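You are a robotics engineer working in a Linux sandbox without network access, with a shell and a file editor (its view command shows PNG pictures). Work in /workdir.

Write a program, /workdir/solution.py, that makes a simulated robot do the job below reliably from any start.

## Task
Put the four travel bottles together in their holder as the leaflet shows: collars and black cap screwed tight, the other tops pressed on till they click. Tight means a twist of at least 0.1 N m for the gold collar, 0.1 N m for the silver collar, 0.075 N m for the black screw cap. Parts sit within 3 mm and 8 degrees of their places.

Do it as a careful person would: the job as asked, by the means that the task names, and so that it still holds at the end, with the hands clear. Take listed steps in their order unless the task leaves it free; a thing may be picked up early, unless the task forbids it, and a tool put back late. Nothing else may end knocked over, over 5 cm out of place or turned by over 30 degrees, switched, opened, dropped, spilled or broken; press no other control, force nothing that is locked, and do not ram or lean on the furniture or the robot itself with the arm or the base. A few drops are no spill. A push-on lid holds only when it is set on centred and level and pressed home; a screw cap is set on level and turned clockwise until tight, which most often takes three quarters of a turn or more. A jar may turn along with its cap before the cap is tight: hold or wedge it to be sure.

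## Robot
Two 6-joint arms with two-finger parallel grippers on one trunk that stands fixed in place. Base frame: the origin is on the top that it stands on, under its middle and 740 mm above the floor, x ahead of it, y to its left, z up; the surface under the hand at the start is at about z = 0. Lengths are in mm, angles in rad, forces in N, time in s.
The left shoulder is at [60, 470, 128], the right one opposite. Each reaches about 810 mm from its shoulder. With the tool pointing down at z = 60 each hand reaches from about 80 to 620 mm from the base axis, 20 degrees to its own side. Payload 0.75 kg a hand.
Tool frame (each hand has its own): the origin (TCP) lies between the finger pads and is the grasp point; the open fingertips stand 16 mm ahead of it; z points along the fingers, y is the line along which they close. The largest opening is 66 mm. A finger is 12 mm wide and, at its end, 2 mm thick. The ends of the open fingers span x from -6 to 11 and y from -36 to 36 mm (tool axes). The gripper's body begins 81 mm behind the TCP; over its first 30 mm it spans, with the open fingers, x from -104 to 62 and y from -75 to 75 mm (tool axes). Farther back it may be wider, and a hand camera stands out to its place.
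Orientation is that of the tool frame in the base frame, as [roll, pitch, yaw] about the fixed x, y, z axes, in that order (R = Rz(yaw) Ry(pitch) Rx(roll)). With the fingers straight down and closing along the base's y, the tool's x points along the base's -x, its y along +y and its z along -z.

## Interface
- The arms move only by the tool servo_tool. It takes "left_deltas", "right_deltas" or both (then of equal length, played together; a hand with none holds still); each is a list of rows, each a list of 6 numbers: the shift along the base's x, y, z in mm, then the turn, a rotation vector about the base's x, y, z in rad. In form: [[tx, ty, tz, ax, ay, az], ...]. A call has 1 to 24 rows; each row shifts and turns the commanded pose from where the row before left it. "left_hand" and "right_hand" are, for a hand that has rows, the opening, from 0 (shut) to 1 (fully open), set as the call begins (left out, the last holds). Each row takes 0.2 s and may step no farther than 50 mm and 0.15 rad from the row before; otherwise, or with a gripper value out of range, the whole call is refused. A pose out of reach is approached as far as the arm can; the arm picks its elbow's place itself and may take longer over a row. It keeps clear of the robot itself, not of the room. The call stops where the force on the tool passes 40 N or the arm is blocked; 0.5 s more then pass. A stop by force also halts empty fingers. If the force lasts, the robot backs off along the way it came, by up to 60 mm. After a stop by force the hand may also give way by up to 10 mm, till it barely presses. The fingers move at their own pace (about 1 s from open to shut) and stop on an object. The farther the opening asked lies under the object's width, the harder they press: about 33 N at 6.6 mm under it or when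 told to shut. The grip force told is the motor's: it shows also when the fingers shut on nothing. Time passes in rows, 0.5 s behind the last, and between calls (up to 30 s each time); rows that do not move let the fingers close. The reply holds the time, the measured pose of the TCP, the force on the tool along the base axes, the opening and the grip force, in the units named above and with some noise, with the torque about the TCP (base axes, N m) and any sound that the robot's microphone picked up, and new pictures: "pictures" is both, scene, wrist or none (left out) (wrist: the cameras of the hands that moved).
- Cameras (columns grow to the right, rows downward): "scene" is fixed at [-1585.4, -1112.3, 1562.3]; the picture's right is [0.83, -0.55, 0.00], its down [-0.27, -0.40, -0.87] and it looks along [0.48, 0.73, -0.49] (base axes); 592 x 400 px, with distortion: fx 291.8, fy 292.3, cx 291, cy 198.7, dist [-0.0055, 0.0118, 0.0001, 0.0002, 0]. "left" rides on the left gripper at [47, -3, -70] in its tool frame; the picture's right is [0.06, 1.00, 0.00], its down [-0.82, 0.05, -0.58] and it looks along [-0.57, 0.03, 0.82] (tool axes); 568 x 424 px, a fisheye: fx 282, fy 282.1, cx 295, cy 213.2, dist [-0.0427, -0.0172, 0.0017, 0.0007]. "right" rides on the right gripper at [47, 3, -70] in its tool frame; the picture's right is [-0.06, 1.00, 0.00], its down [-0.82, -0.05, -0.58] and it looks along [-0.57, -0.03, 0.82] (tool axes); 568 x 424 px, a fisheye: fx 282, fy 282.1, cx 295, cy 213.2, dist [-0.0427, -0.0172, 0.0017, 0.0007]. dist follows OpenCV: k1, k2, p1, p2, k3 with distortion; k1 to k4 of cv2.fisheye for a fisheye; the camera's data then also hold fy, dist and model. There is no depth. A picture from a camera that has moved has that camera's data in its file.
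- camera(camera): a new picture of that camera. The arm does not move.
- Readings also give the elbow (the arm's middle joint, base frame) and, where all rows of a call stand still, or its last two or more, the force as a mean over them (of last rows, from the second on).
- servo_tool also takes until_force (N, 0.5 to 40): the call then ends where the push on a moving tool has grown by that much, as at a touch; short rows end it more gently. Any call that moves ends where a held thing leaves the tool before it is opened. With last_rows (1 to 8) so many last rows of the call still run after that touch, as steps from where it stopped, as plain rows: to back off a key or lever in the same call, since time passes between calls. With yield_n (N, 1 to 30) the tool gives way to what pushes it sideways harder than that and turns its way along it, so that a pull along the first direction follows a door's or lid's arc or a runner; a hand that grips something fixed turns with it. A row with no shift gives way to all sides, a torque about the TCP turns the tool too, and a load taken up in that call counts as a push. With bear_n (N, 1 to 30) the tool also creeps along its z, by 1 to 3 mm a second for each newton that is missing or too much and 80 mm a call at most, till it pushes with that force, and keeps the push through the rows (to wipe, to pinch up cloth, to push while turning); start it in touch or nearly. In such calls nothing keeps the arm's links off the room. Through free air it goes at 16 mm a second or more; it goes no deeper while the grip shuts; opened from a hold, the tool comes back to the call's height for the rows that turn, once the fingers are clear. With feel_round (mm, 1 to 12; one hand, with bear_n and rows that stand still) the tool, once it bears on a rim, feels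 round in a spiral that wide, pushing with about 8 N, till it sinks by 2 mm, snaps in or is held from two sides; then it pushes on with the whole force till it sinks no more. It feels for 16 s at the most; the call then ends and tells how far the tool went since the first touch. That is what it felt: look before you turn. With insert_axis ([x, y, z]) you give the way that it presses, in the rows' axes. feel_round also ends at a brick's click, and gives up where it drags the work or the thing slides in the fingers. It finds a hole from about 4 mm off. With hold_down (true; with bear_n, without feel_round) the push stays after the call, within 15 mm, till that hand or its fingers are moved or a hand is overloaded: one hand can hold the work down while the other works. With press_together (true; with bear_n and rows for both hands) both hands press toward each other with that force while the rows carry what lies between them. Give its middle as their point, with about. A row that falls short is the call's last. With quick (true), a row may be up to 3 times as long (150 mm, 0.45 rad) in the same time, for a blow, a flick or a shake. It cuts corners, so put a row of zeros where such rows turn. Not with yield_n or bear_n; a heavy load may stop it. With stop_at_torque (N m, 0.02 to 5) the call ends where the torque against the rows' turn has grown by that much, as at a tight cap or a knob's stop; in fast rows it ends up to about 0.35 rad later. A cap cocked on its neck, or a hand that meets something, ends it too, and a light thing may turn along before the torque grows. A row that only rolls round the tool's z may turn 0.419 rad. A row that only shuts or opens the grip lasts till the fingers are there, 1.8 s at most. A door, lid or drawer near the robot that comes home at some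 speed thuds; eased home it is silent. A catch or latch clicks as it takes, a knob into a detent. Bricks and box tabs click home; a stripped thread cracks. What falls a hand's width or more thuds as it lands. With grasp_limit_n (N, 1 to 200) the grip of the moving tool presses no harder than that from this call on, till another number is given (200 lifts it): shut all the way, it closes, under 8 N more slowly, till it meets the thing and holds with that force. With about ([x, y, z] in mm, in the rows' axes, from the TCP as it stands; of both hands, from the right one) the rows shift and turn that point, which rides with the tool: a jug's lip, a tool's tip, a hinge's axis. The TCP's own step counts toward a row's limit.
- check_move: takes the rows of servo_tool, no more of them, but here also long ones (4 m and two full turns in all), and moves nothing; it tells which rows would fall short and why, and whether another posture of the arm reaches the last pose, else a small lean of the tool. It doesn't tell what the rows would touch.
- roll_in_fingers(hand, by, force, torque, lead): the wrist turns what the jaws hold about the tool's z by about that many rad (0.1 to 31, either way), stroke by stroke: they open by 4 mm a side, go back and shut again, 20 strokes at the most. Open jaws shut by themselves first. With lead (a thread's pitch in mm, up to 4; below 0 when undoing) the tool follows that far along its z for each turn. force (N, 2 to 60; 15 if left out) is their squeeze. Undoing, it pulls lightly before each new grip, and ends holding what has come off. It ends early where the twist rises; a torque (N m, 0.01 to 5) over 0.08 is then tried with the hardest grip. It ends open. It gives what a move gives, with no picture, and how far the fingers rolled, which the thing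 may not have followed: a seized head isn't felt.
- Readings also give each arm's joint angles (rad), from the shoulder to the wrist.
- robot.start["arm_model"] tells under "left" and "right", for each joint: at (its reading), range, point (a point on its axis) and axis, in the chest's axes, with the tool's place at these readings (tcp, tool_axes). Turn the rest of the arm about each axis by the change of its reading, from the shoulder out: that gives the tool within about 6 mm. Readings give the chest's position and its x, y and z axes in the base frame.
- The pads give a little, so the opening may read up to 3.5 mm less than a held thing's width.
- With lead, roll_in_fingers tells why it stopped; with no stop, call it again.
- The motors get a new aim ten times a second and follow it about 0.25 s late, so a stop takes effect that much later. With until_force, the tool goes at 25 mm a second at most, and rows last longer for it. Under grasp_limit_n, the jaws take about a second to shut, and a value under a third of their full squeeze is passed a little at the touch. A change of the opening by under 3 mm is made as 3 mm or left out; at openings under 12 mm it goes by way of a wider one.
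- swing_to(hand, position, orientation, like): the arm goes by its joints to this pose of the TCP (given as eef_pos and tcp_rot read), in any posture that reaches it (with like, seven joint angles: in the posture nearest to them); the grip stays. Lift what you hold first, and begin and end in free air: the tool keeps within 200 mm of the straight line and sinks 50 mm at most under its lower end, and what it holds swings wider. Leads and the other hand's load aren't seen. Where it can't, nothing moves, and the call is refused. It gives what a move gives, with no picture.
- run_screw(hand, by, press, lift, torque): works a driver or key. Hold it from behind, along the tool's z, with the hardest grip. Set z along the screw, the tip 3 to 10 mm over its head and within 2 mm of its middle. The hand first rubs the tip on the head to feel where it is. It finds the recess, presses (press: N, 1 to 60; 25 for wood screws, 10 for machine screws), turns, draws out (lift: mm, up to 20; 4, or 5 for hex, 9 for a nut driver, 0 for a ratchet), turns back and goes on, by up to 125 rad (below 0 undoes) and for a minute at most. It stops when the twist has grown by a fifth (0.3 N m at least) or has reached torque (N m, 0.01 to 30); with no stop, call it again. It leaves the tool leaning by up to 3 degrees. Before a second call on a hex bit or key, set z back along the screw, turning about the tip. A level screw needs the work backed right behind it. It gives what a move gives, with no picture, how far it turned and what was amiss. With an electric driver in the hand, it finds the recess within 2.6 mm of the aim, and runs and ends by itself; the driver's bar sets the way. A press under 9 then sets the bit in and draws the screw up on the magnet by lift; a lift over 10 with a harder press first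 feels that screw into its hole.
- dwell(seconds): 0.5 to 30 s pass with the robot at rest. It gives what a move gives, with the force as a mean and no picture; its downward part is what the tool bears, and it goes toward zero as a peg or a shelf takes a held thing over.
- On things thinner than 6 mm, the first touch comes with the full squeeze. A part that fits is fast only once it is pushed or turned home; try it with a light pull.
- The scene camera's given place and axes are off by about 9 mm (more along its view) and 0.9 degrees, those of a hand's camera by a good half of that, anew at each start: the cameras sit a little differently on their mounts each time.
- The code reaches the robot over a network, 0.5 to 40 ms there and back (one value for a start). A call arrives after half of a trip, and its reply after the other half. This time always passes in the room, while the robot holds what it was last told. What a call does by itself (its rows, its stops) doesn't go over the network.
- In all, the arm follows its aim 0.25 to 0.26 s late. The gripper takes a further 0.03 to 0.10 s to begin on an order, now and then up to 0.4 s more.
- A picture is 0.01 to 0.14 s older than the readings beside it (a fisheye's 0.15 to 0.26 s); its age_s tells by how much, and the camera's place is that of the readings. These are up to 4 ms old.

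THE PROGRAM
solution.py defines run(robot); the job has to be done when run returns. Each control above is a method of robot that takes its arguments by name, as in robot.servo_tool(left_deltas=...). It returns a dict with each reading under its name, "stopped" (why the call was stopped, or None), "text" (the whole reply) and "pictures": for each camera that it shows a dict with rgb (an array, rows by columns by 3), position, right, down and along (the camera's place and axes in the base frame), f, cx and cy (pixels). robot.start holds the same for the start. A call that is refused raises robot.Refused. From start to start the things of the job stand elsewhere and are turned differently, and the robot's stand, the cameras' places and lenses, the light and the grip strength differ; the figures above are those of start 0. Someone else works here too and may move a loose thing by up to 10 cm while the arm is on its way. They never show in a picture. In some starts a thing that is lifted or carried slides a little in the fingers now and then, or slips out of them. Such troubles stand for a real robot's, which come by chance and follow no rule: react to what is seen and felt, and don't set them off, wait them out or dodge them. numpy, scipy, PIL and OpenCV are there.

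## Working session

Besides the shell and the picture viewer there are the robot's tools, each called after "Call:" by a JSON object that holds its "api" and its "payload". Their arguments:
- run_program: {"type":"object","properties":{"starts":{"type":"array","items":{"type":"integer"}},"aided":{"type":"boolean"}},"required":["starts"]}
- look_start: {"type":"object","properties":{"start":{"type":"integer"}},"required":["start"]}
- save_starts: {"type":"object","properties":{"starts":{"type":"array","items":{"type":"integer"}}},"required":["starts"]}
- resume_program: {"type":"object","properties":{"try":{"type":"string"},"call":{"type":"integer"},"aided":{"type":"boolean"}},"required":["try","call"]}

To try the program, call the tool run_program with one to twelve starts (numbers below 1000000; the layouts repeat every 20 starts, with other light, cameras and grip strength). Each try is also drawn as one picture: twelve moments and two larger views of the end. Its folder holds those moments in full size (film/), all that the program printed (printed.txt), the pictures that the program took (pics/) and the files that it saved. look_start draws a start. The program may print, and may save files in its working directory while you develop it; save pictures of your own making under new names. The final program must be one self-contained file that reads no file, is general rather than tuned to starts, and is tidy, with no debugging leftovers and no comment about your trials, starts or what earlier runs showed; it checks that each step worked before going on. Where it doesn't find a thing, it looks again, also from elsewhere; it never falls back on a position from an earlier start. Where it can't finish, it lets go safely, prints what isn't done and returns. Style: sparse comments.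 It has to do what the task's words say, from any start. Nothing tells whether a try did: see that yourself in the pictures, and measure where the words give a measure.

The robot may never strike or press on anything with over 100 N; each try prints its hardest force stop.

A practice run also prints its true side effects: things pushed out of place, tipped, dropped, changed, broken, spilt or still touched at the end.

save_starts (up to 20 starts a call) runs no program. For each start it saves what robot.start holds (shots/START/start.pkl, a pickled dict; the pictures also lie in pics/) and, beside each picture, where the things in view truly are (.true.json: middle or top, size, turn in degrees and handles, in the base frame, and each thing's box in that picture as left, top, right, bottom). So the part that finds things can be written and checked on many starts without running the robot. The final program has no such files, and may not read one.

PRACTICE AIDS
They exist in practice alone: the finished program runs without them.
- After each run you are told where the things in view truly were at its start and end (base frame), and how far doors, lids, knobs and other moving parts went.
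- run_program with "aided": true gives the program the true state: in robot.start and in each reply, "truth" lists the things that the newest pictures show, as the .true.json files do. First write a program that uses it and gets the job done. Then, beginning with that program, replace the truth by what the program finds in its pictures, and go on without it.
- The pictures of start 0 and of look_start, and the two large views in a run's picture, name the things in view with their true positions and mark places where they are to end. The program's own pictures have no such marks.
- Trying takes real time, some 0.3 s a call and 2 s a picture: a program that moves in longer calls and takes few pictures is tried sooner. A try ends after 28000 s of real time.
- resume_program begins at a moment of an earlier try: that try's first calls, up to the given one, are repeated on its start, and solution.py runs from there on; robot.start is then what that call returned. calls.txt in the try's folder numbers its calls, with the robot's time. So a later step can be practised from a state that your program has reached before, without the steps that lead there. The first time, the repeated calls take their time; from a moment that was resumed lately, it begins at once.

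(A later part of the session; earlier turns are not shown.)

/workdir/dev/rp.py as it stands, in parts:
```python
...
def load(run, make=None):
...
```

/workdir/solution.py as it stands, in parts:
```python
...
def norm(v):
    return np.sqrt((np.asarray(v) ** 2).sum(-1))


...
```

View /tmp/o.png

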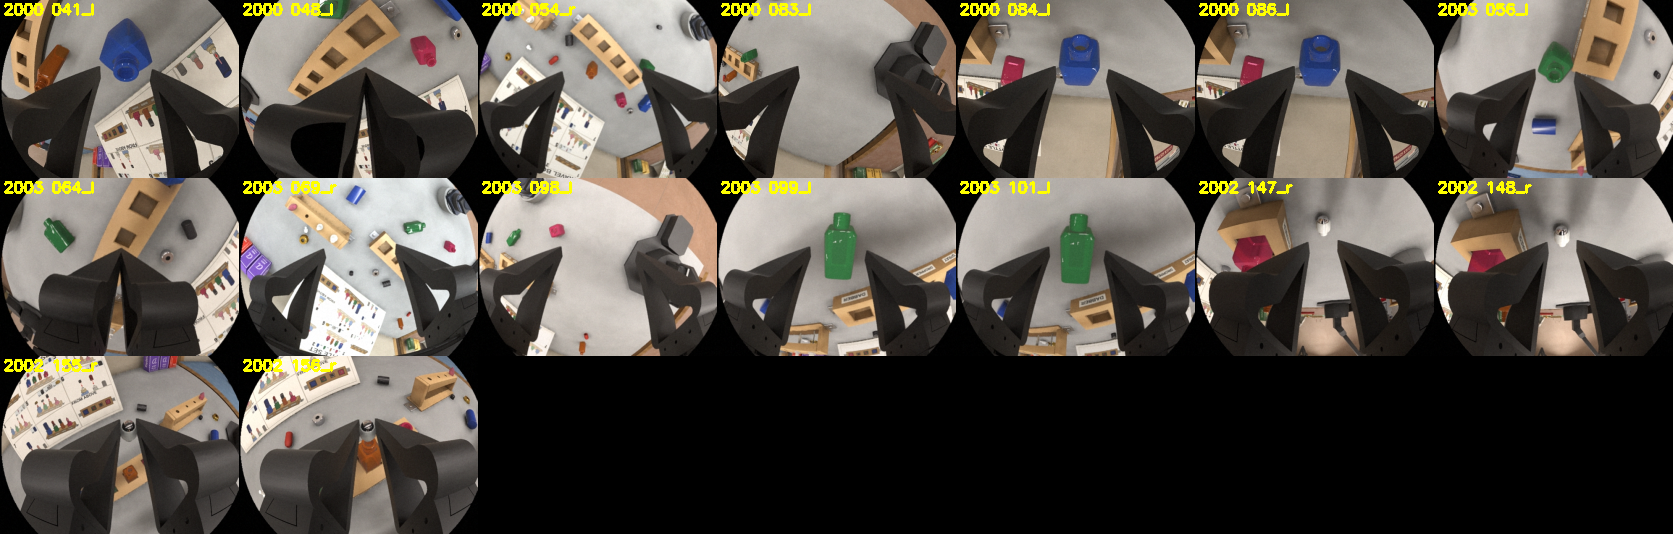

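Call:
{"api": "run_program", "payload": {"starts": [2010,2011,2012,2013,2014,2015,2016,2017,2018,2019]}}

```text
start 2010: the program ran to its end; ended at 1043 s after 577 calls; force stops 0; side effects: none; picture: runs/059_start2010/film.png
truly, at the start (base frame, mm): spray bottle middle [248.0, 466.0, 37.0], turned 15.0 degrees; dropper bottle middle [328.0, 304.0, 34.0], turned -85.0 degrees; roller bottle middle [333.0, 59.0, 37.0], turned 55.0 degrees; dabber bottle middle [78.0, 49.0, 27.0], turned 57.0 degrees; spray pump middle [300.0, -152.0, 51.0], turned -90.0 degrees; pipette middle [300.0, -197.0, 49.0], turned -90.0 degrees; gold collar middle [123.0, 158.0, 7.0], turned 119.0 degrees; spray head middle [397.0, -124.0, 7.0], turned -132.0 degrees; blue cap middle [384.0, -260.0, 17.0], turned -86.0 degrees; silver collar middle [401.0, 343.0, 7.0], turned -147.0 degrees; red bulb middle [272.0, 274.0, 9.0], turned -144.0 degrees; roller ball middle [315.0, -88.0, 7.0], turned 162.0 degrees; black screw cap middle [138.0, -175.0, 11.0], turned 121.0 degrees; glass stopper middle [300.0, -287.0, 64.0], turned -90.0 degrees; perfume box middle [620.0, -418.0, 63.0], turned -92.0 degrees; perfume box middle [620.0, -496.0, 55.0], turned -88.0 degrees
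truly, at the end (base frame, mm): spray bottle middle [240.0, 160.0, 45.0], turned 0.0 degrees; dropper bottle middle [240.0, 95.0, 42.0], turned -90.0 degrees; roller bottle middle [240.0, 37.0, 45.0], turned -1.0 degrees; dabber bottle middle [240.0, -20.0, 35.0], turned 180.0 degrees; blue cap middle [240.0, 160.0, 98.0], turned -169.0 degrees; silver collar middle [240.0, 95.0, 74.0], turned -23.0 degrees; black screw cap middle [240.0, 37.0, 87.0], turned -160.0 degrees; glass stopper middle [240.0, -20.0, 56.0], turned -62.0 degrees; perfume box middle [620.0, -496.0, 55.0], turned -88.0 degrees; perfume box middle [620.0, -418.0, 63.0], turned -92.0 degrees; perfume box middle [620.0, -340.0, 63.0], turned -89.0 degrees
spray bottle: in place
dropper bottle: in place
roller bottle: in place
dabber bottle: in place
spray pump: in place
pipette: in place
roller ball: clicked home
glass stopper: clicked home
gold collar: tight at 0.20 N m
silver collar: tight at 0.26 N m
black screw cap: tight at 0.29 N m
spray head: clicked home
red bulb: clicked home
blue cap: clicked home

start 2011: the program ran to its end; ended at 1018 s after 572 calls; force stops 0; side effects: none; picture: runs/059_start2011/film.png
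truly, at the start (base frame, mm): spray bottle middle [231.0, 231.0, 37.0], turned 109.0 degrees; roller bottle middle [472.0, 44.0, 37.0], turned 58.0 degrees; dabber bottle middle [325.0, 447.0, 27.0], turned 22.0 degrees; spray pump middle [350.0, -203.0, 51.0], turned -90.0 degrees; pipette middle [350.0, -248.0, 49.0], turned -90.0 degrees; gold collar middle [186.0, -67.0, 7.0], turned 95.0 degrees; spray head middle [299.0, -326.0, 7.0], turned -137.0 degrees; blue cap middle [421.0, -102.0, 17.0], turned -173.0 degrees; silver collar middle [342.0, -38.0, 7.0], turned 165.0 degrees; red bulb middle [342.0, 45.0, 9.0], turned 143.0 degrees; roller ball middle [458.0, -197.0, 7.0], turned -122.0 degrees; black screw cap middle [172.0, -261.0, 11.0], turned -123.0 degrees; glass stopper middle [350.0, -338.0, 64.0], turned -90.0 degrees; bottle leaflet middle [602.0, 22.0, 133.0], turned -91.0 degrees
truly, at the end (base frame, mm): spray bottle middle [290.0, 110.0, 45.0], turned 90.0 degrees; dropper bottle middle [290.0, 45.0, 42.0], turned -90.0 degrees; roller bottle middle [290.0, -13.0, 45.0], turned -1.0 degrees; dabber bottle middle [290.0, -70.0, 35.0], turned -1.0 degrees; blue cap middle [290.0, 110.0, 98.0], turned 43.0 degrees; silver collar middle [290.0, 45.0, 74.0], turned -152.0 degrees; red bulb middle [290.0, 46.0, 98.0], turned 166.0 degrees; black screw cap middle [290.0, -13.0, 87.0], turned -52.0 degrees; glass stopper middle [290.0, -70.0, 56.0], turned -46.0 degrees
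spray bottle: in place
dropper bottle: in place
roller bottle: in place
dabber bottle: in place
spray pump: in place
pipette: in place
roller ball: clicked home
glass stopper: clicked home
gold collar: tight at 0.37 N m
silver collar: tight at 0.21 N m
black screw cap: tight at 0.16 N m
spray head: clicked home
red bulb: clicked home
blue cap: clicked home

start 2012: the program ran to its end; ended at 934 s after 550 calls; force stops 0; side effects: none; picture: runs/059_start2012/film.png
truly, at the start (base frame, mm): spray bottle middle [211.0, 337.0, 37.0], turned 132.0 degrees; dropper bottle middle [372.0, 242.0, 34.0], turned 95.0 degrees; roller bottle middle [324.0, 101.0, 37.0], turned -160.0 degrees; dabber bottle middle [342.0, -55.0, 27.0], turned 150.0 degrees; spray pump middle [300.0, -303.0, 51.0], turned -90.0 degrees; pipette middle [300.0, -348.0, 49.0], turned -90.0 degrees; gold collar middle [374.0, -253.0, 7.0], turned 103.0 degrees; spray head middle [389.0, -4.0, 7.0], turned 115.0 degrees; blue cap middle [226.0, -489.0, 17.0], turned -172.0 degrees; silver collar middle [337.0, 36.0, 7.0], turned 142.0 degrees; red bulb middle [156.0, -59.0, 9.0], turned 63.0 degrees; roller ball middle [287.0, -112.0, 7.0], turned 44.0 degrees; black screw cap middle [248.0, -270.0, 11.0], turned -142.0 degrees; glass stopper middle [300.0, -438.0, 64.0], turned -90.0 degrees; bottle leaflet middle [549.0, -80.0, 133.0], turned -90.0 degrees; perfume box middle [620.0, -490.0, 63.0], turned -89.0 degrees
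truly, at the end (base frame, mm): spray bottle middle [240.0, 9.0, 45.0], turned 90.0 degrees; dropper bottle middle [240.0, -55.0, 42.0], turned 90.0 degrees; roller bottle middle [240.0, -113.0, 45.0], turned 179.0 degrees; dabber bottle middle [239.0, -170.0, 35.0], turned -180.0 degrees; gold collar middle [240.0, 9.0, 80.0], turned -55.0 degrees; blue cap middle [240.0, 9.0, 98.0], turned 43.0 degrees; silver collar middle [240.0, -55.0, 74.0], turned -53.0 degrees; red bulb middle [240.0, -55.0, 98.0], turned -3.0 degrees; black screw cap middle [240.0, -113.0, 87.0], turned 144.0 degrees; glass stopper middle [239.0, -170.0, 56.0], turned -15.0 degrees; perfume box middle [620.0, -490.0, 63.0], turned -89.0 degrees; perfume box middle [620.0, -568.0, 63.0], turned -92.0 degrees
spray bottle: in place
dropper bottle: in place
roller bottle: in place
dabber bottle: in place
spray pump: in place
pipette: in place
roller ball: clicked home
glass stopper: clicked home
gold collar: tight at 0.32 N m
silver collar: tight at 0.20 N m
black screw cap: tight at 0.25 N m
spray head: clicked home
red bulb: clicked home
blue cap: clicked home

start 2013: the program ran to its end; ended at 967 s after 550 calls; force stops 0; side effects: none; picture: runs/059_start2013/film.png
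truly, at the start (base frame, mm): spray bottle middle [376.0, 277.0, 37.0], turned 96.0 degrees; dropper bottle middle [434.0, 254.0, 34.0], turned 47.0 degrees; roller bottle middle [99.0, 130.0, 37.0], turned 81.0 degrees; dabber bottle middle [319.0, 218.0, 27.0], turned -146.0 degrees; spray pump middle [350.0, -203.0, 51.0], turned -90.0 degrees; pipette middle [350.0, -248.0, 49.0], turned -90.0 degrees; gold collar middle [476.0, -310.0, 7.0], turned -95.0 degrees; spray head middle [226.0, -337.0, 7.0], turned 128.0 degrees; blue cap middle [104.0, 7.0, 17.0], turned 113.0 degrees; silver collar middle [352.0, 31.0, 7.0], turned 141.0 degrees; red bulb middle [159.0, 31.0, 9.0], turned 84.0 degrees; roller ball middle [399.0, -94.0, 7.0], turned -92.0 degrees; black screw cap middle [361.0, -40.0, 11.0], turned 120.0 degrees; glass stopper middle [350.0, -338.0, 64.0], turned -90.0 degrees; bottle leaflet middle [563.0, 3.0, 133.0], turned -92.0 degrees
truly, at the end (base frame, mm): spray bottle middle [291.0, 110.0, 45.0], turned 90.0 degrees; dropper bottle middle [290.0, 44.0, 42.0], turned 0.0 degrees; roller bottle middle [290.0, -14.0, 45.0], turned 89.0 degrees; dabber bottle middle [290.0, -71.0, 35.0], turned -180.0 degrees; blue cap middle [291.0, 110.0, 98.0], turned -148.0 degrees; black screw cap middle [290.0, -14.0, 87.0], turned -42.0 degrees; glass stopper middle [290.0, -71.0, 56.0], turned -45.0 degrees
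spray bottle: in place
dropper bottle: in place
roller bottle: in place
dabber bottle: in place
spray pump: in place
pipette: in place
roller ball: clicked home
glass stopper: clicked home
gold collar: tight at 0.21 N m
silver collar: tight at 0.19 N m
black screw cap: tight at 0.15 N m
spray head: clicked home
red bulb: clicked home
blue cap: clicked home

start 2014: the program ran to its end; ended at 1154 s after 621 calls; force stops 0; side effects: none; picture: runs/059_start2014/film.png
truly, at the start (base frame, mm): spray bottle middle [267.0, 322.0, 37.0], turned -32.0 degrees; dropper bottle middle [208.0, 148.0, 34.0], turned 59.0 degrees; roller bottle middle [396.0, -71.0, 37.0], turned 175.0 degrees; dabber bottle middle [352.0, 63.0, 27.0], turned -130.0 degrees; spray pump middle [350.0, -253.0, 51.0], turned -90.0 degrees; pipette middle [350.0, -298.0, 49.0], turned -90.0 degrees; gold collar middle [255.0, -439.0, 7.0], turned 122.0 degrees; spray head middle [354.0, -69.0, 7.0], turned 146.0 degrees; blue cap middle [297.0, -291.0, 17.0], turned -118.0 degrees; silver collar middle [312.0, 201.0, 7.0], turned -179.0 degrees; red bulb middle [358.0, 305.0, 9.0], turned -157.0 degrees; roller ball middle [163.0, -169.0, 7.0], turned -148.0 degrees; black screw cap middle [201.0, -94.0, 11.0], turned 76.0 degrees; glass stopper middle [350.0, -388.0, 64.0], turned -90.0 degrees; bottle leaflet middle [599.0, -30.0, 133.0], turned -90.0 degrees
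truly, at the end (base frame, mm): spray bottle middle [290.0, 59.0, 45.0], turned -90.0 degrees; dropper bottle middle [290.0, -5.0, 42.0], turned 90.0 degrees; roller bottle middle [290.0, -63.0, 45.0], turned 179.0 degrees; dabber bottle middle [290.0, -120.0, 35.0], turned -180.0 degrees; blue cap middle [290.0, 59.0, 98.0], turned 13.0 degrees; silver collar middle [290.0, -5.0, 74.0], turned -22.0 degrees; black screw cap middle [290.0, -63.0, 87.0], turned -11.0 degrees; glass stopper middle [290.0, -120.0, 56.0], turned -30.0 degrees
spray bottle: in place
dropper bottle: in place
roller bottle: in place
dabber bottle: in place
spray pump: in place
pipette: in place
roller ball: clicked home
glass stopper: clicked home
gold collar: tight at 0.18 N m
silver collar: tight at 0.20 N m
black screw cap: tight at 0.18 N m
spray head: clicked home
red bulb: clicked home
blue cap: clicked home

start 2015: the program ran to its end; ended at 959 s after 552 calls; force stops 0; side effects: none; picture: runs/059_start2015/film.png
truly, at the start (base frame, mm): spray bottle middle [208.0, 336.0, 37.0], turned 169.0 degrees; dropper bottle middle [143.0, 102.0, 34.0], turned 129.0 degrees; roller bottle middle [297.0, 348.0, 37.0], turned 114.0 degrees; dabber bottle middle [190.0, 25.0, 27.0], turned 79.0 degrees; spray pump middle [350.0, -253.0, 51.0], turned -90.0 degrees; pipette middle [350.0, -298.0, 49.0], turned -90.0 degrees; spray head middle [363.0, -149.0, 7.0], turned -117.0 degrees; blue cap middle [313.0, -504.0, 17.0], turned -49.0 degrees; silver collar middle [339.0, -56.0, 7.0], turned -131.0 degrees; red bulb middle [418.0, 125.0, 9.0], turned -34.0 degrees; black screw cap middle [524.0, -367.0, 11.0], turned 43.0 degrees; glass stopper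 middle [350.0, -388.0, 64.0], turned -90.0 degrees; bottle leaflet middle [589.0, -81.0, 133.0], turned -91.0 degrees; perfume box middle [670.0, -440.0, 63.0], turned -89.0 degrees
truly, at the end (base frame, mm): spray bottle middle [291.0, 60.0, 45.0], turned 180.0 degrees; dropper bottle middle [290.0, -5.0, 42.0], turned 180.0 degrees; roller bottle middle [290.0, -64.0, 45.0], turned 89.0 degrees; dabber bottle middle [290.0, -120.0, 35.0], turned 90.0 degrees; blue cap middle [291.0, 60.0, 98.0], turned 169.0 degrees; black screw cap middle [290.0, -64.0, 87.0], turned -39.0 degrees; glass stopper middle [290.0, -120.0, 56.0], turned -30.0 degrees
spray bottle: in place
dropper bottle: in place
roller bottle: in place
dabber bottle: in place
spray pump: in place
pipette: in place
roller ball: clicked home
glass stopper: clicked home
gold collar: tight at 0.35 N m
silver collar: tight at 0.29 N m
black screw cap: tight at 0.18 N m
spray head: clicked home
red bulb: clicked home
blue cap: clicked home

start 2016: the program ran to its end; ended at 857 s after 509 calls; force stops 0; side effects: none; picture: runs/059_start2016/film.png
truly, at the start (base frame, mm): spray bottle middle [268.0, 239.0, 37.0], turned -104.0 degrees; dropper bottle middle [208.0, -10.0, 34.0], turned -152.0 degrees; roller bottle middle [254.0, 63.0, 37.0], turned -173.0 degrees; dabber bottle middle [406.0, 99.0, 27.0], turned -62.0 degrees; spray pump middle [350.0, -353.0, 51.0], turned -90.0 degrees; pipette middle [350.0, -398.0, 49.0], turned -90.0 degrees; gold collar middle [147.0, -103.0, 7.0], turned 171.0 degrees; spray head middle [215.0, -497.0, 7.0], turned 103.0 degrees; blue cap middle [200.0, -271.0, 17.0], turned 180.0 degrees; silver collar middle [233.0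, 156.0, 7.0], turned 17.0 degrees; red bulb middle [401.0, -55.0, 9.0], turned -106.0 degrees; roller ball middle [262.0, -370.0, 7.0], turned 94.0 degrees; black screw cap middle [380.0, -2.0, 11.0], turned -62.0 degrees; glass stopper middle [350.0, -488.0, 64.0], turned -90.0 degrees; bottle leaflet middle [605.0, -50.0, 133.0], turned -91.0 degrees
truly, at the end (base frame, mm): spray bottle middle [290.0, -40.0, 45.0], turned -90.0 degrees; dropper bottle middle [290.0, -105.0, 42.0], turned 180.0 degrees; roller bottle middle [290.0, -163.0, 45.0], turned 179.0 degrees; dabber bottle middle [290.0, -220.0, 35.0], turned 179.0 degrees; spray pump middle [290.0, -41.0, 63.0], turned -62.0 degrees; gold collar middle [290.0, -40.0, 80.0], turned -30.0 degrees; spray head middle [290.0, -40.0, 105.0], turned 179.0 degrees; blue cap middle [290.0, -40.0, 98.0], turned 174.0 degrees; silver collar middle [290.0, -105.0, 74.0], turned 54.0 degrees; red bulb middle [291.0, -106.0, 98.0], turned 178.0 degrees; black screw cap middle [290.0, -163.0, 87.0], turned -57.0 degrees; glass stopper middle [290.0, -220.0, 56.0], turned -62.0 degrees
spray bottle: in place
dropper bottle: in place
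roller bottle: in place
dabber bottle: in place
spray pump: in place
pipette: in place
roller ball: clicked home
glass stopper: clicked home
gold collar: tight at 0.23 N m
silver collar: tight at 0.23 N m
black screw cap: tight at 0.36 N m
spray head: clicked home
red bulb: clicked home
blue cap: clicked home

start 2017: the program ran to its end; ended at 976 s after 551 calls; force stops 0; side effects: none; picture: runs/059_start2017/film.png
truly, at the start (base frame, mm): spray bottle middle [379.0, 246.0, 37.0], turned -92.0 degrees; dropper bottle middle [195.0, 217.0, 34.0], turned 75.0 degrees; roller bottle middle [326.0, 194.0, 37.0], turned -64.0 degrees; dabber bottle middle [218.0, 301.0, 27.0], turned -123.0 degrees; spray pump middle [300.0, -152.0, 51.0], turned -90.0 degrees; pipette middle [300.0, -197.0, 49.0], turned -90.0 degrees; gold collar middle [332.0, -67.0, 7.0], turned 40.0 degrees; spray head middle [425.0, -97.0, 7.0], turned 172.0 degrees; blue cap middle [83.0, -66.0, 17.0], turned -142.0 degrees; silver collar middle [157.0, 347.0, 7.0], turned -176.0 degrees; red bulb middle [352.0, 13.0, 9.0], turned -141.0 degrees; roller ball middle [205.0, -81.0, 7.0], turned -2.0 degrees; black screw cap middle [192.0, 18.0, 11.0], turned 92.0 degrees; glass stopper middle [300.0, -287.0, 64.0], turned -90.0 degrees; perfume box middle [620.0, -418.0, 63.0], turned -92.0 degrees; perfume box middle [620.0, -496.0, 55.0], turned -88.0 degrees
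truly, at the end (base frame, mm): spray bottle middle [240.0, 160.0, 45.0], turned -90.0 degrees; dropper bottle middle [240.0, 95.0, 42.0], turned 90.0 degrees; roller bottle middle [240.0, 37.0, 45.0], turned -91.0 degrees; dabber bottle middle [240.0, -20.0, 35.0], turned -179.0 degrees; blue cap middle [240.0, 160.0, 98.0], turned 7.0 degrees; silver collar middle [240.0, 95.0, 74.0], turned 40.0 degrees; black screw cap middle [240.0, 37.0, 87.0], turned -146.0 degrees; glass stopper middle [240.0, -20.0, 56.0], turned -44.0 degrees; perfume box middle [620.0, -496.0, 55.0], turned -88.0 degrees; perfume box middle [620.0, -418.0, 63.0], turned -92.0 degrees; perfume box middle [620.0, -340.0, 63.0], turned -89.0 degrees
spray bottle: in place
dropper bottle: in place
roller bottle: in place
dabber bottle: in place
spray pump: in place
pipette: in place
roller ball: clicked home
glass stopper: clicked home
gold collar: tight at 0.16 N m
silver collar: tight at 0.23 N m
black screw cap: tight at 0.15 N m
spray head: clicked home
red bulb: clicked home
blue cap: clicked home

start 2018: the program ran to its end; ended at 994 s after 574 calls; force stops 0; side effects: none; picture: runs/059_start2018/film.png
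truly, at the start (base frame, mm): spray bottle middle [216.0, 223.0, 37.0], turned 34.0 degrees; dropper bottle middle [354.0, 323.0, 34.0], turned -166.0 degrees; roller bottle middle [282.0, -130.0, 37.0], turned 114.0 degrees; dabber bottle middle [57.0, 147.0, 27.0], turned 131.0 degrees; spray pump middle [250.0, -253.0, 51.0], turned -90.0 degrees; pipette middle [250.0, -298.0, 49.0], turned -90.0 degrees; gold collar middle [272.0, -496.0, 7.0], turned 171.0 degrees; spray head middle [89.0, -59.0, 7.0], turned 21.0 degrees; blue cap middle [11.0, -305.0, 17.0], turned 129.0 degrees; silver collar middle [277.0, -43.0, 7.0], turned -140.0 degrees; red bulb middle [241.0, 80.0, 9.0], turned -7.0 degrees; roller ball middle [339.0, -114.0, 7.0], turned -140.0 degrees; black screw cap middle [106.0, -288.0, 11.0], turned 50.0 degrees; glass stopper middle [250.0, -388.0, 64.0], turned -90.0 degrees; bottle leaflet middle [496.0, -9.0, 133.0], turned -87.0 degrees; perfume box middle [570.0, -440.0, 63.0], turned -89.0 degrees
truly, at the end (base frame, mm): spray bottle middle [190.0, 60.0, 45.0], turned 0.0 degrees; dropper bottle middle [190.0, -5.0, 42.0], turned 180.0 degrees; roller bottle middle [190.0, -63.0, 45.0], turned 89.0 degrees; dabber bottle middle [190.0, -119.0, 35.0], turned 90.0 degrees; blue cap middle [190.0, 60.0, 98.0], turned -17.0 degrees; black screw cap middle [190.0, -63.0, 87.0], turned 169.0 degrees; glass stopper middle [190.0, -119.0, 56.0], turned -76.0 degrees; perfume box middle [570.0, -440.0, 63.0], turned -89.0 degrees; perfume box middle [570.0, -518.0, 63.0], turned -92.0 degrees; perfume box middle [570.0, -596.0, 55.0], turned -88.0 degrees
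spray bottle: in place
dropper bottle: in place
roller bottle: in place
dabber bottle: in place
spray pump: in place
pipette: in place
roller ball: clicked home
glass stopper: clicked home
gold collar: tight at 0.26 N m
silver collar: tight at 0.28 N m
black screw cap: tight at 0.17 N m
spray head: clicked home
red bulb: clicked home
blue cap: clicked home

start 2019: the program ran to its end; ended at 971 s after 549 calls; force stops 0; side effects: none; picture: runs/059_start2019/film.png
truly, at the start (base frame, mm): spray bottle middle [360.0, 330.0, 37.0], turned -144.0 degrees; dropper bottle middle [274.0, 301.0, 34.0], turned -149.0 degrees; roller bottle middle [504.0, 321.0, 37.0], turned -52.0 degrees; spray pump middle [300.0, -203.0, 51.0], turned -90.0 degrees; pipette middle [300.0, -248.0, 49.0], turned -90.0 degrees; gold collar middle [469.0, -317.0, 7.0], turned 173.0 degrees; spray head middle [166.0, -291.0, 7.0], turned 137.0 degrees; blue cap middle [179.0, -55.0, 17.0], turned 102.0 degrees; silver collar middle [401.0, -62.0, 7.0], turned -34.0 degrees; roller ball middle [303.0, 48.0, 7.0], turned -29.0 degrees; black screw cap middle [193.0, -162.0, 11.0], turned 147.0 degrees; glass stopper middle [300.0, -338.0, 64.0], turned -90.0 degrees; bottle leaflet middle [556.0, -71.0, 133.0], turned -90.0 degrees; perfume box middle [620.0, -390.0, 63.0], turned -89.0 degrees
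truly, at the end (base frame, mm): spray bottle middle [240.0, 110.0, 45.0], turned -180.0 degrees; dropper bottle middle [240.0, 45.0, 42.0], turned 180.0 degrees; roller bottle middle [240.0, -13.0, 45.0], turned -91.0 degrees; dabber bottle middle [240.0, -70.0, 35.0], turned 0.0 degrees; blue cap middle [240.0, 110.0, 98.0], turned -1.0 degrees; silver collar middle [240.0, 45.0, 74.0], turned 170.0 degrees; black screw cap middle [240.0, -13.0, 87.0], turned -29.0 degrees; glass stopper middle [240.0, -70.0, 56.0], turned -45.0 degrees; perfume box middle [620.0, -468.0, 63.0], turned -92.0 degrees; perfume box middle [620.0, -546.0, 55.0], turned -88.0 degrees; perfume box middle [620.0, -390.0, 63.0], turned -89.0 degrees
spray bottle: in place
dropper bottle: in place
roller bottle: in place
dabber bottle: in place
spray pump: in place
pipette: in place
roller ball: clicked home
glass stopper: clicked home
gold collar: tight at 0.33 N m
silver collar: tight at 0.18 N m
black screw cap: tight at 0.16 N m
spray head: clicked home
red bulb: clicked home
blue cap: clicked home
```

```bash
cd /workdir; cat > /tmp/endv4.py <<'E'
import glob,json,numpy as np,cv2
C={2010:(240,95),2011:(290,45),2012:(240,-55),2013:(290,45),2014:(290,-5),2015:(290,-5),2016:(290,-105),2017:(240,95),2018:(190,-5),2019:(240,45)}
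ims=[]
for s,c in C.items():
    fs=sorted(glob.glob('/workdir/runs/059_start%d/pics/*t.png'%s)); best=None
    for f in fs[-30:]:
        j=json.load(open(f[:-3]+'json')); d=np.array([*c,100])-j['position']; n=np.linalg.norm(d)
        h=cv2.cvtColor(cv2.imread(f)[60:260,230:360],cv2.COLOR_BGR2HSV); red=(((h[...,0]<6)|(h[...,0]>177))&(h[...,1]>130)).sum()
        if n<200 and red>900: best=f
    im=cv2.imread(best)[:260,100:490].copy(); cv2.putText(im,'%d %s'%(s,best.split('/')[-1][:5]),(3,16),0,.55,(0,255,255),2); ims.append(im)
    hi=[int(f.split('/')[-1][:3]) for f in fs if json.load(open(f[:-3]+'json'))['position'][2]>268]
    print(s,[i for i in hi if i>38])
cv2.imwrite('/tmp/o.png',np.vstack([np.hstack(ims[i:i+5]) for i in (0,5)]))
E
python /tmp/endv4.py; md5sum solution.py runs/059_start2019/solution.py
```

```text
2010 [39, 42, 46, 49, 54, 55, 56, 58, 59, 61, 63, 65, 66, 67, 69, 70, 114]
2011 [55]
2012 []
2013 []
2014 [105, 106, 108, 109, 110, 111, 113, 114, 115, 116, 118, 120, 121, 123, 124, 125, 126, 127, 129, 130, 131, 132]
2015 []
2016 []
2017 []
2018 []
2019 []
291ca04527695cff68eb49ae0bfbff2c  solution.py
291ca04527695cff68eb49ae0bfbff2c  runs/059_start2019/solution.py
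```

View /tmp/o.png

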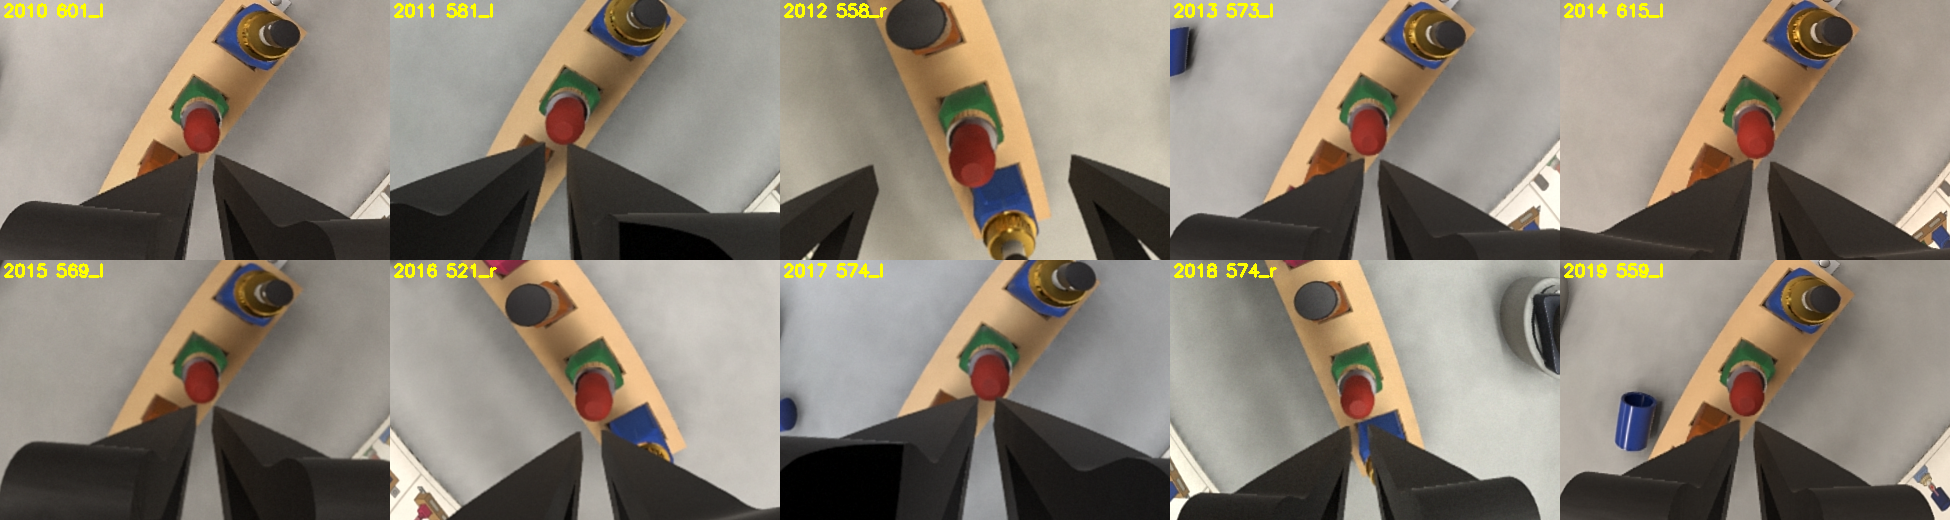

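```bash
cd /workdir; cat > /tmp/endv3.py <<'E'
import sys,glob,json,numpy as np,cv2
ims=[]
for s,lo,hi in (('2010',38,46),('2010',69,82),('2014',88,104),('2014',132,140)):
    for f in sorted(glob.glob('/workdir/runs/059_start%s/pics/*t.png'%s)):
        if lo<=int(f.split('/')[-1][:3])<=hi:
            im=cv2.resize(cv2.imread(f),None,fx=.48,fy=.48,interpolation=cv2.INTER_AREA); cv2.putText(im,s+' '+f.split('/')[-1][:5],(3,14),0,.5,(0,255,255),2); ims.append(im)
while len(ims)%6: ims.append(ims[0]*0)
cv2.imwrite('/tmp/o.png',np.vstack([np.hstack(ims[i:i+6]) for i in range(0,len(ims),6)]))
E
python /tmp/endv3.py; cat runs/05[89]_*/printed.txt | grep -o "tight at [0-9.]*" | sort | sed -n '1p;$p'; cat runs/05[89]_*/printed.txt | grep -c "clicked home"; cat runs/05[89]_*/printed.txt | grep -c "Stopped\|holds when"
```

```text
tight at 0.14
tight at 0.37
100
0
```

View /tmp/o.png

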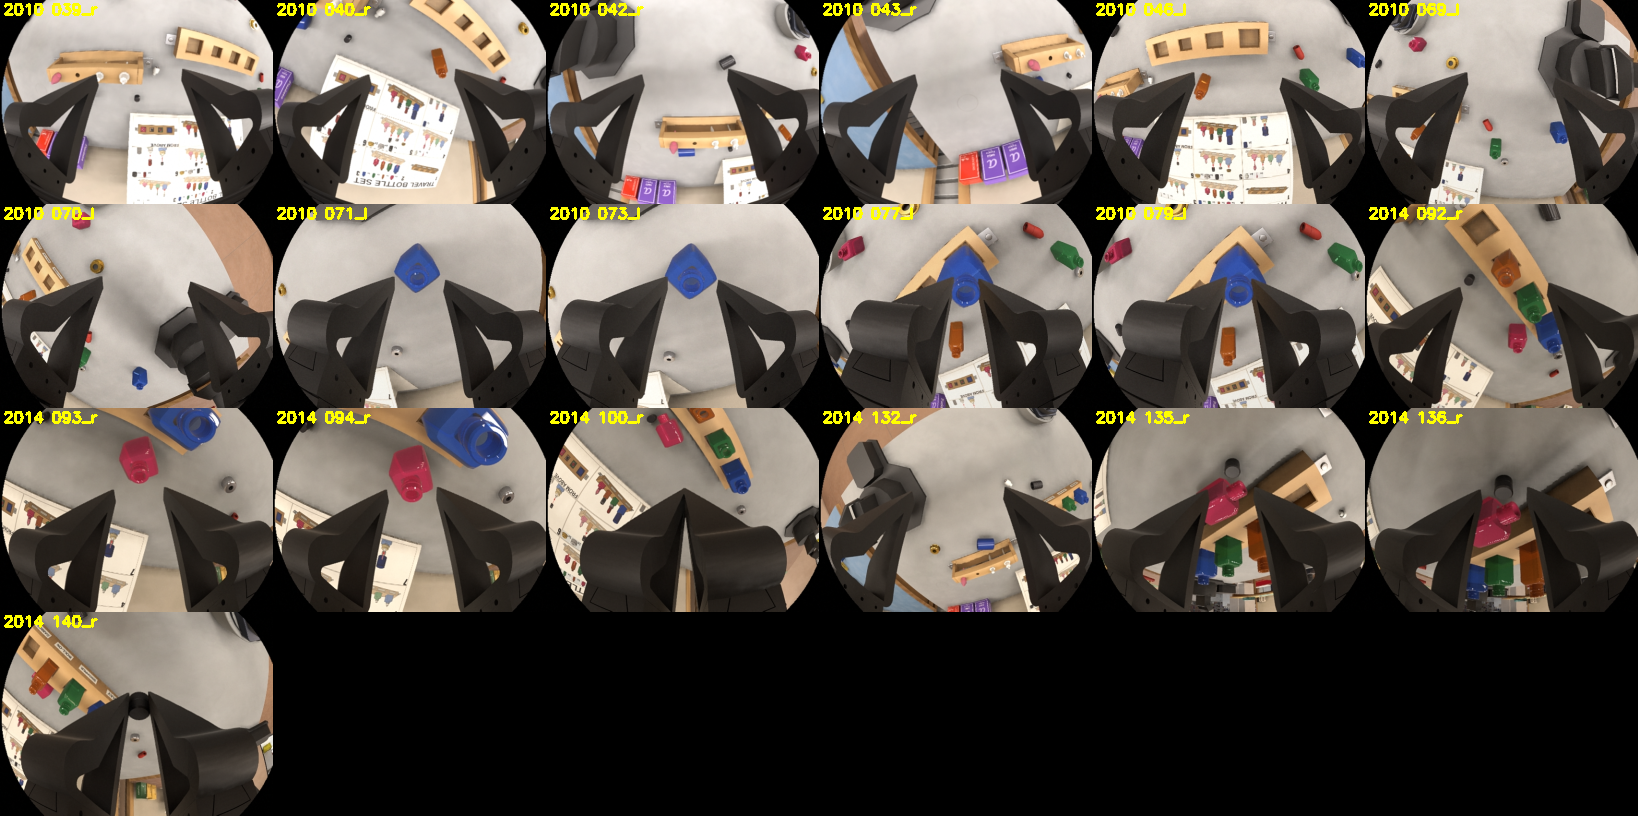

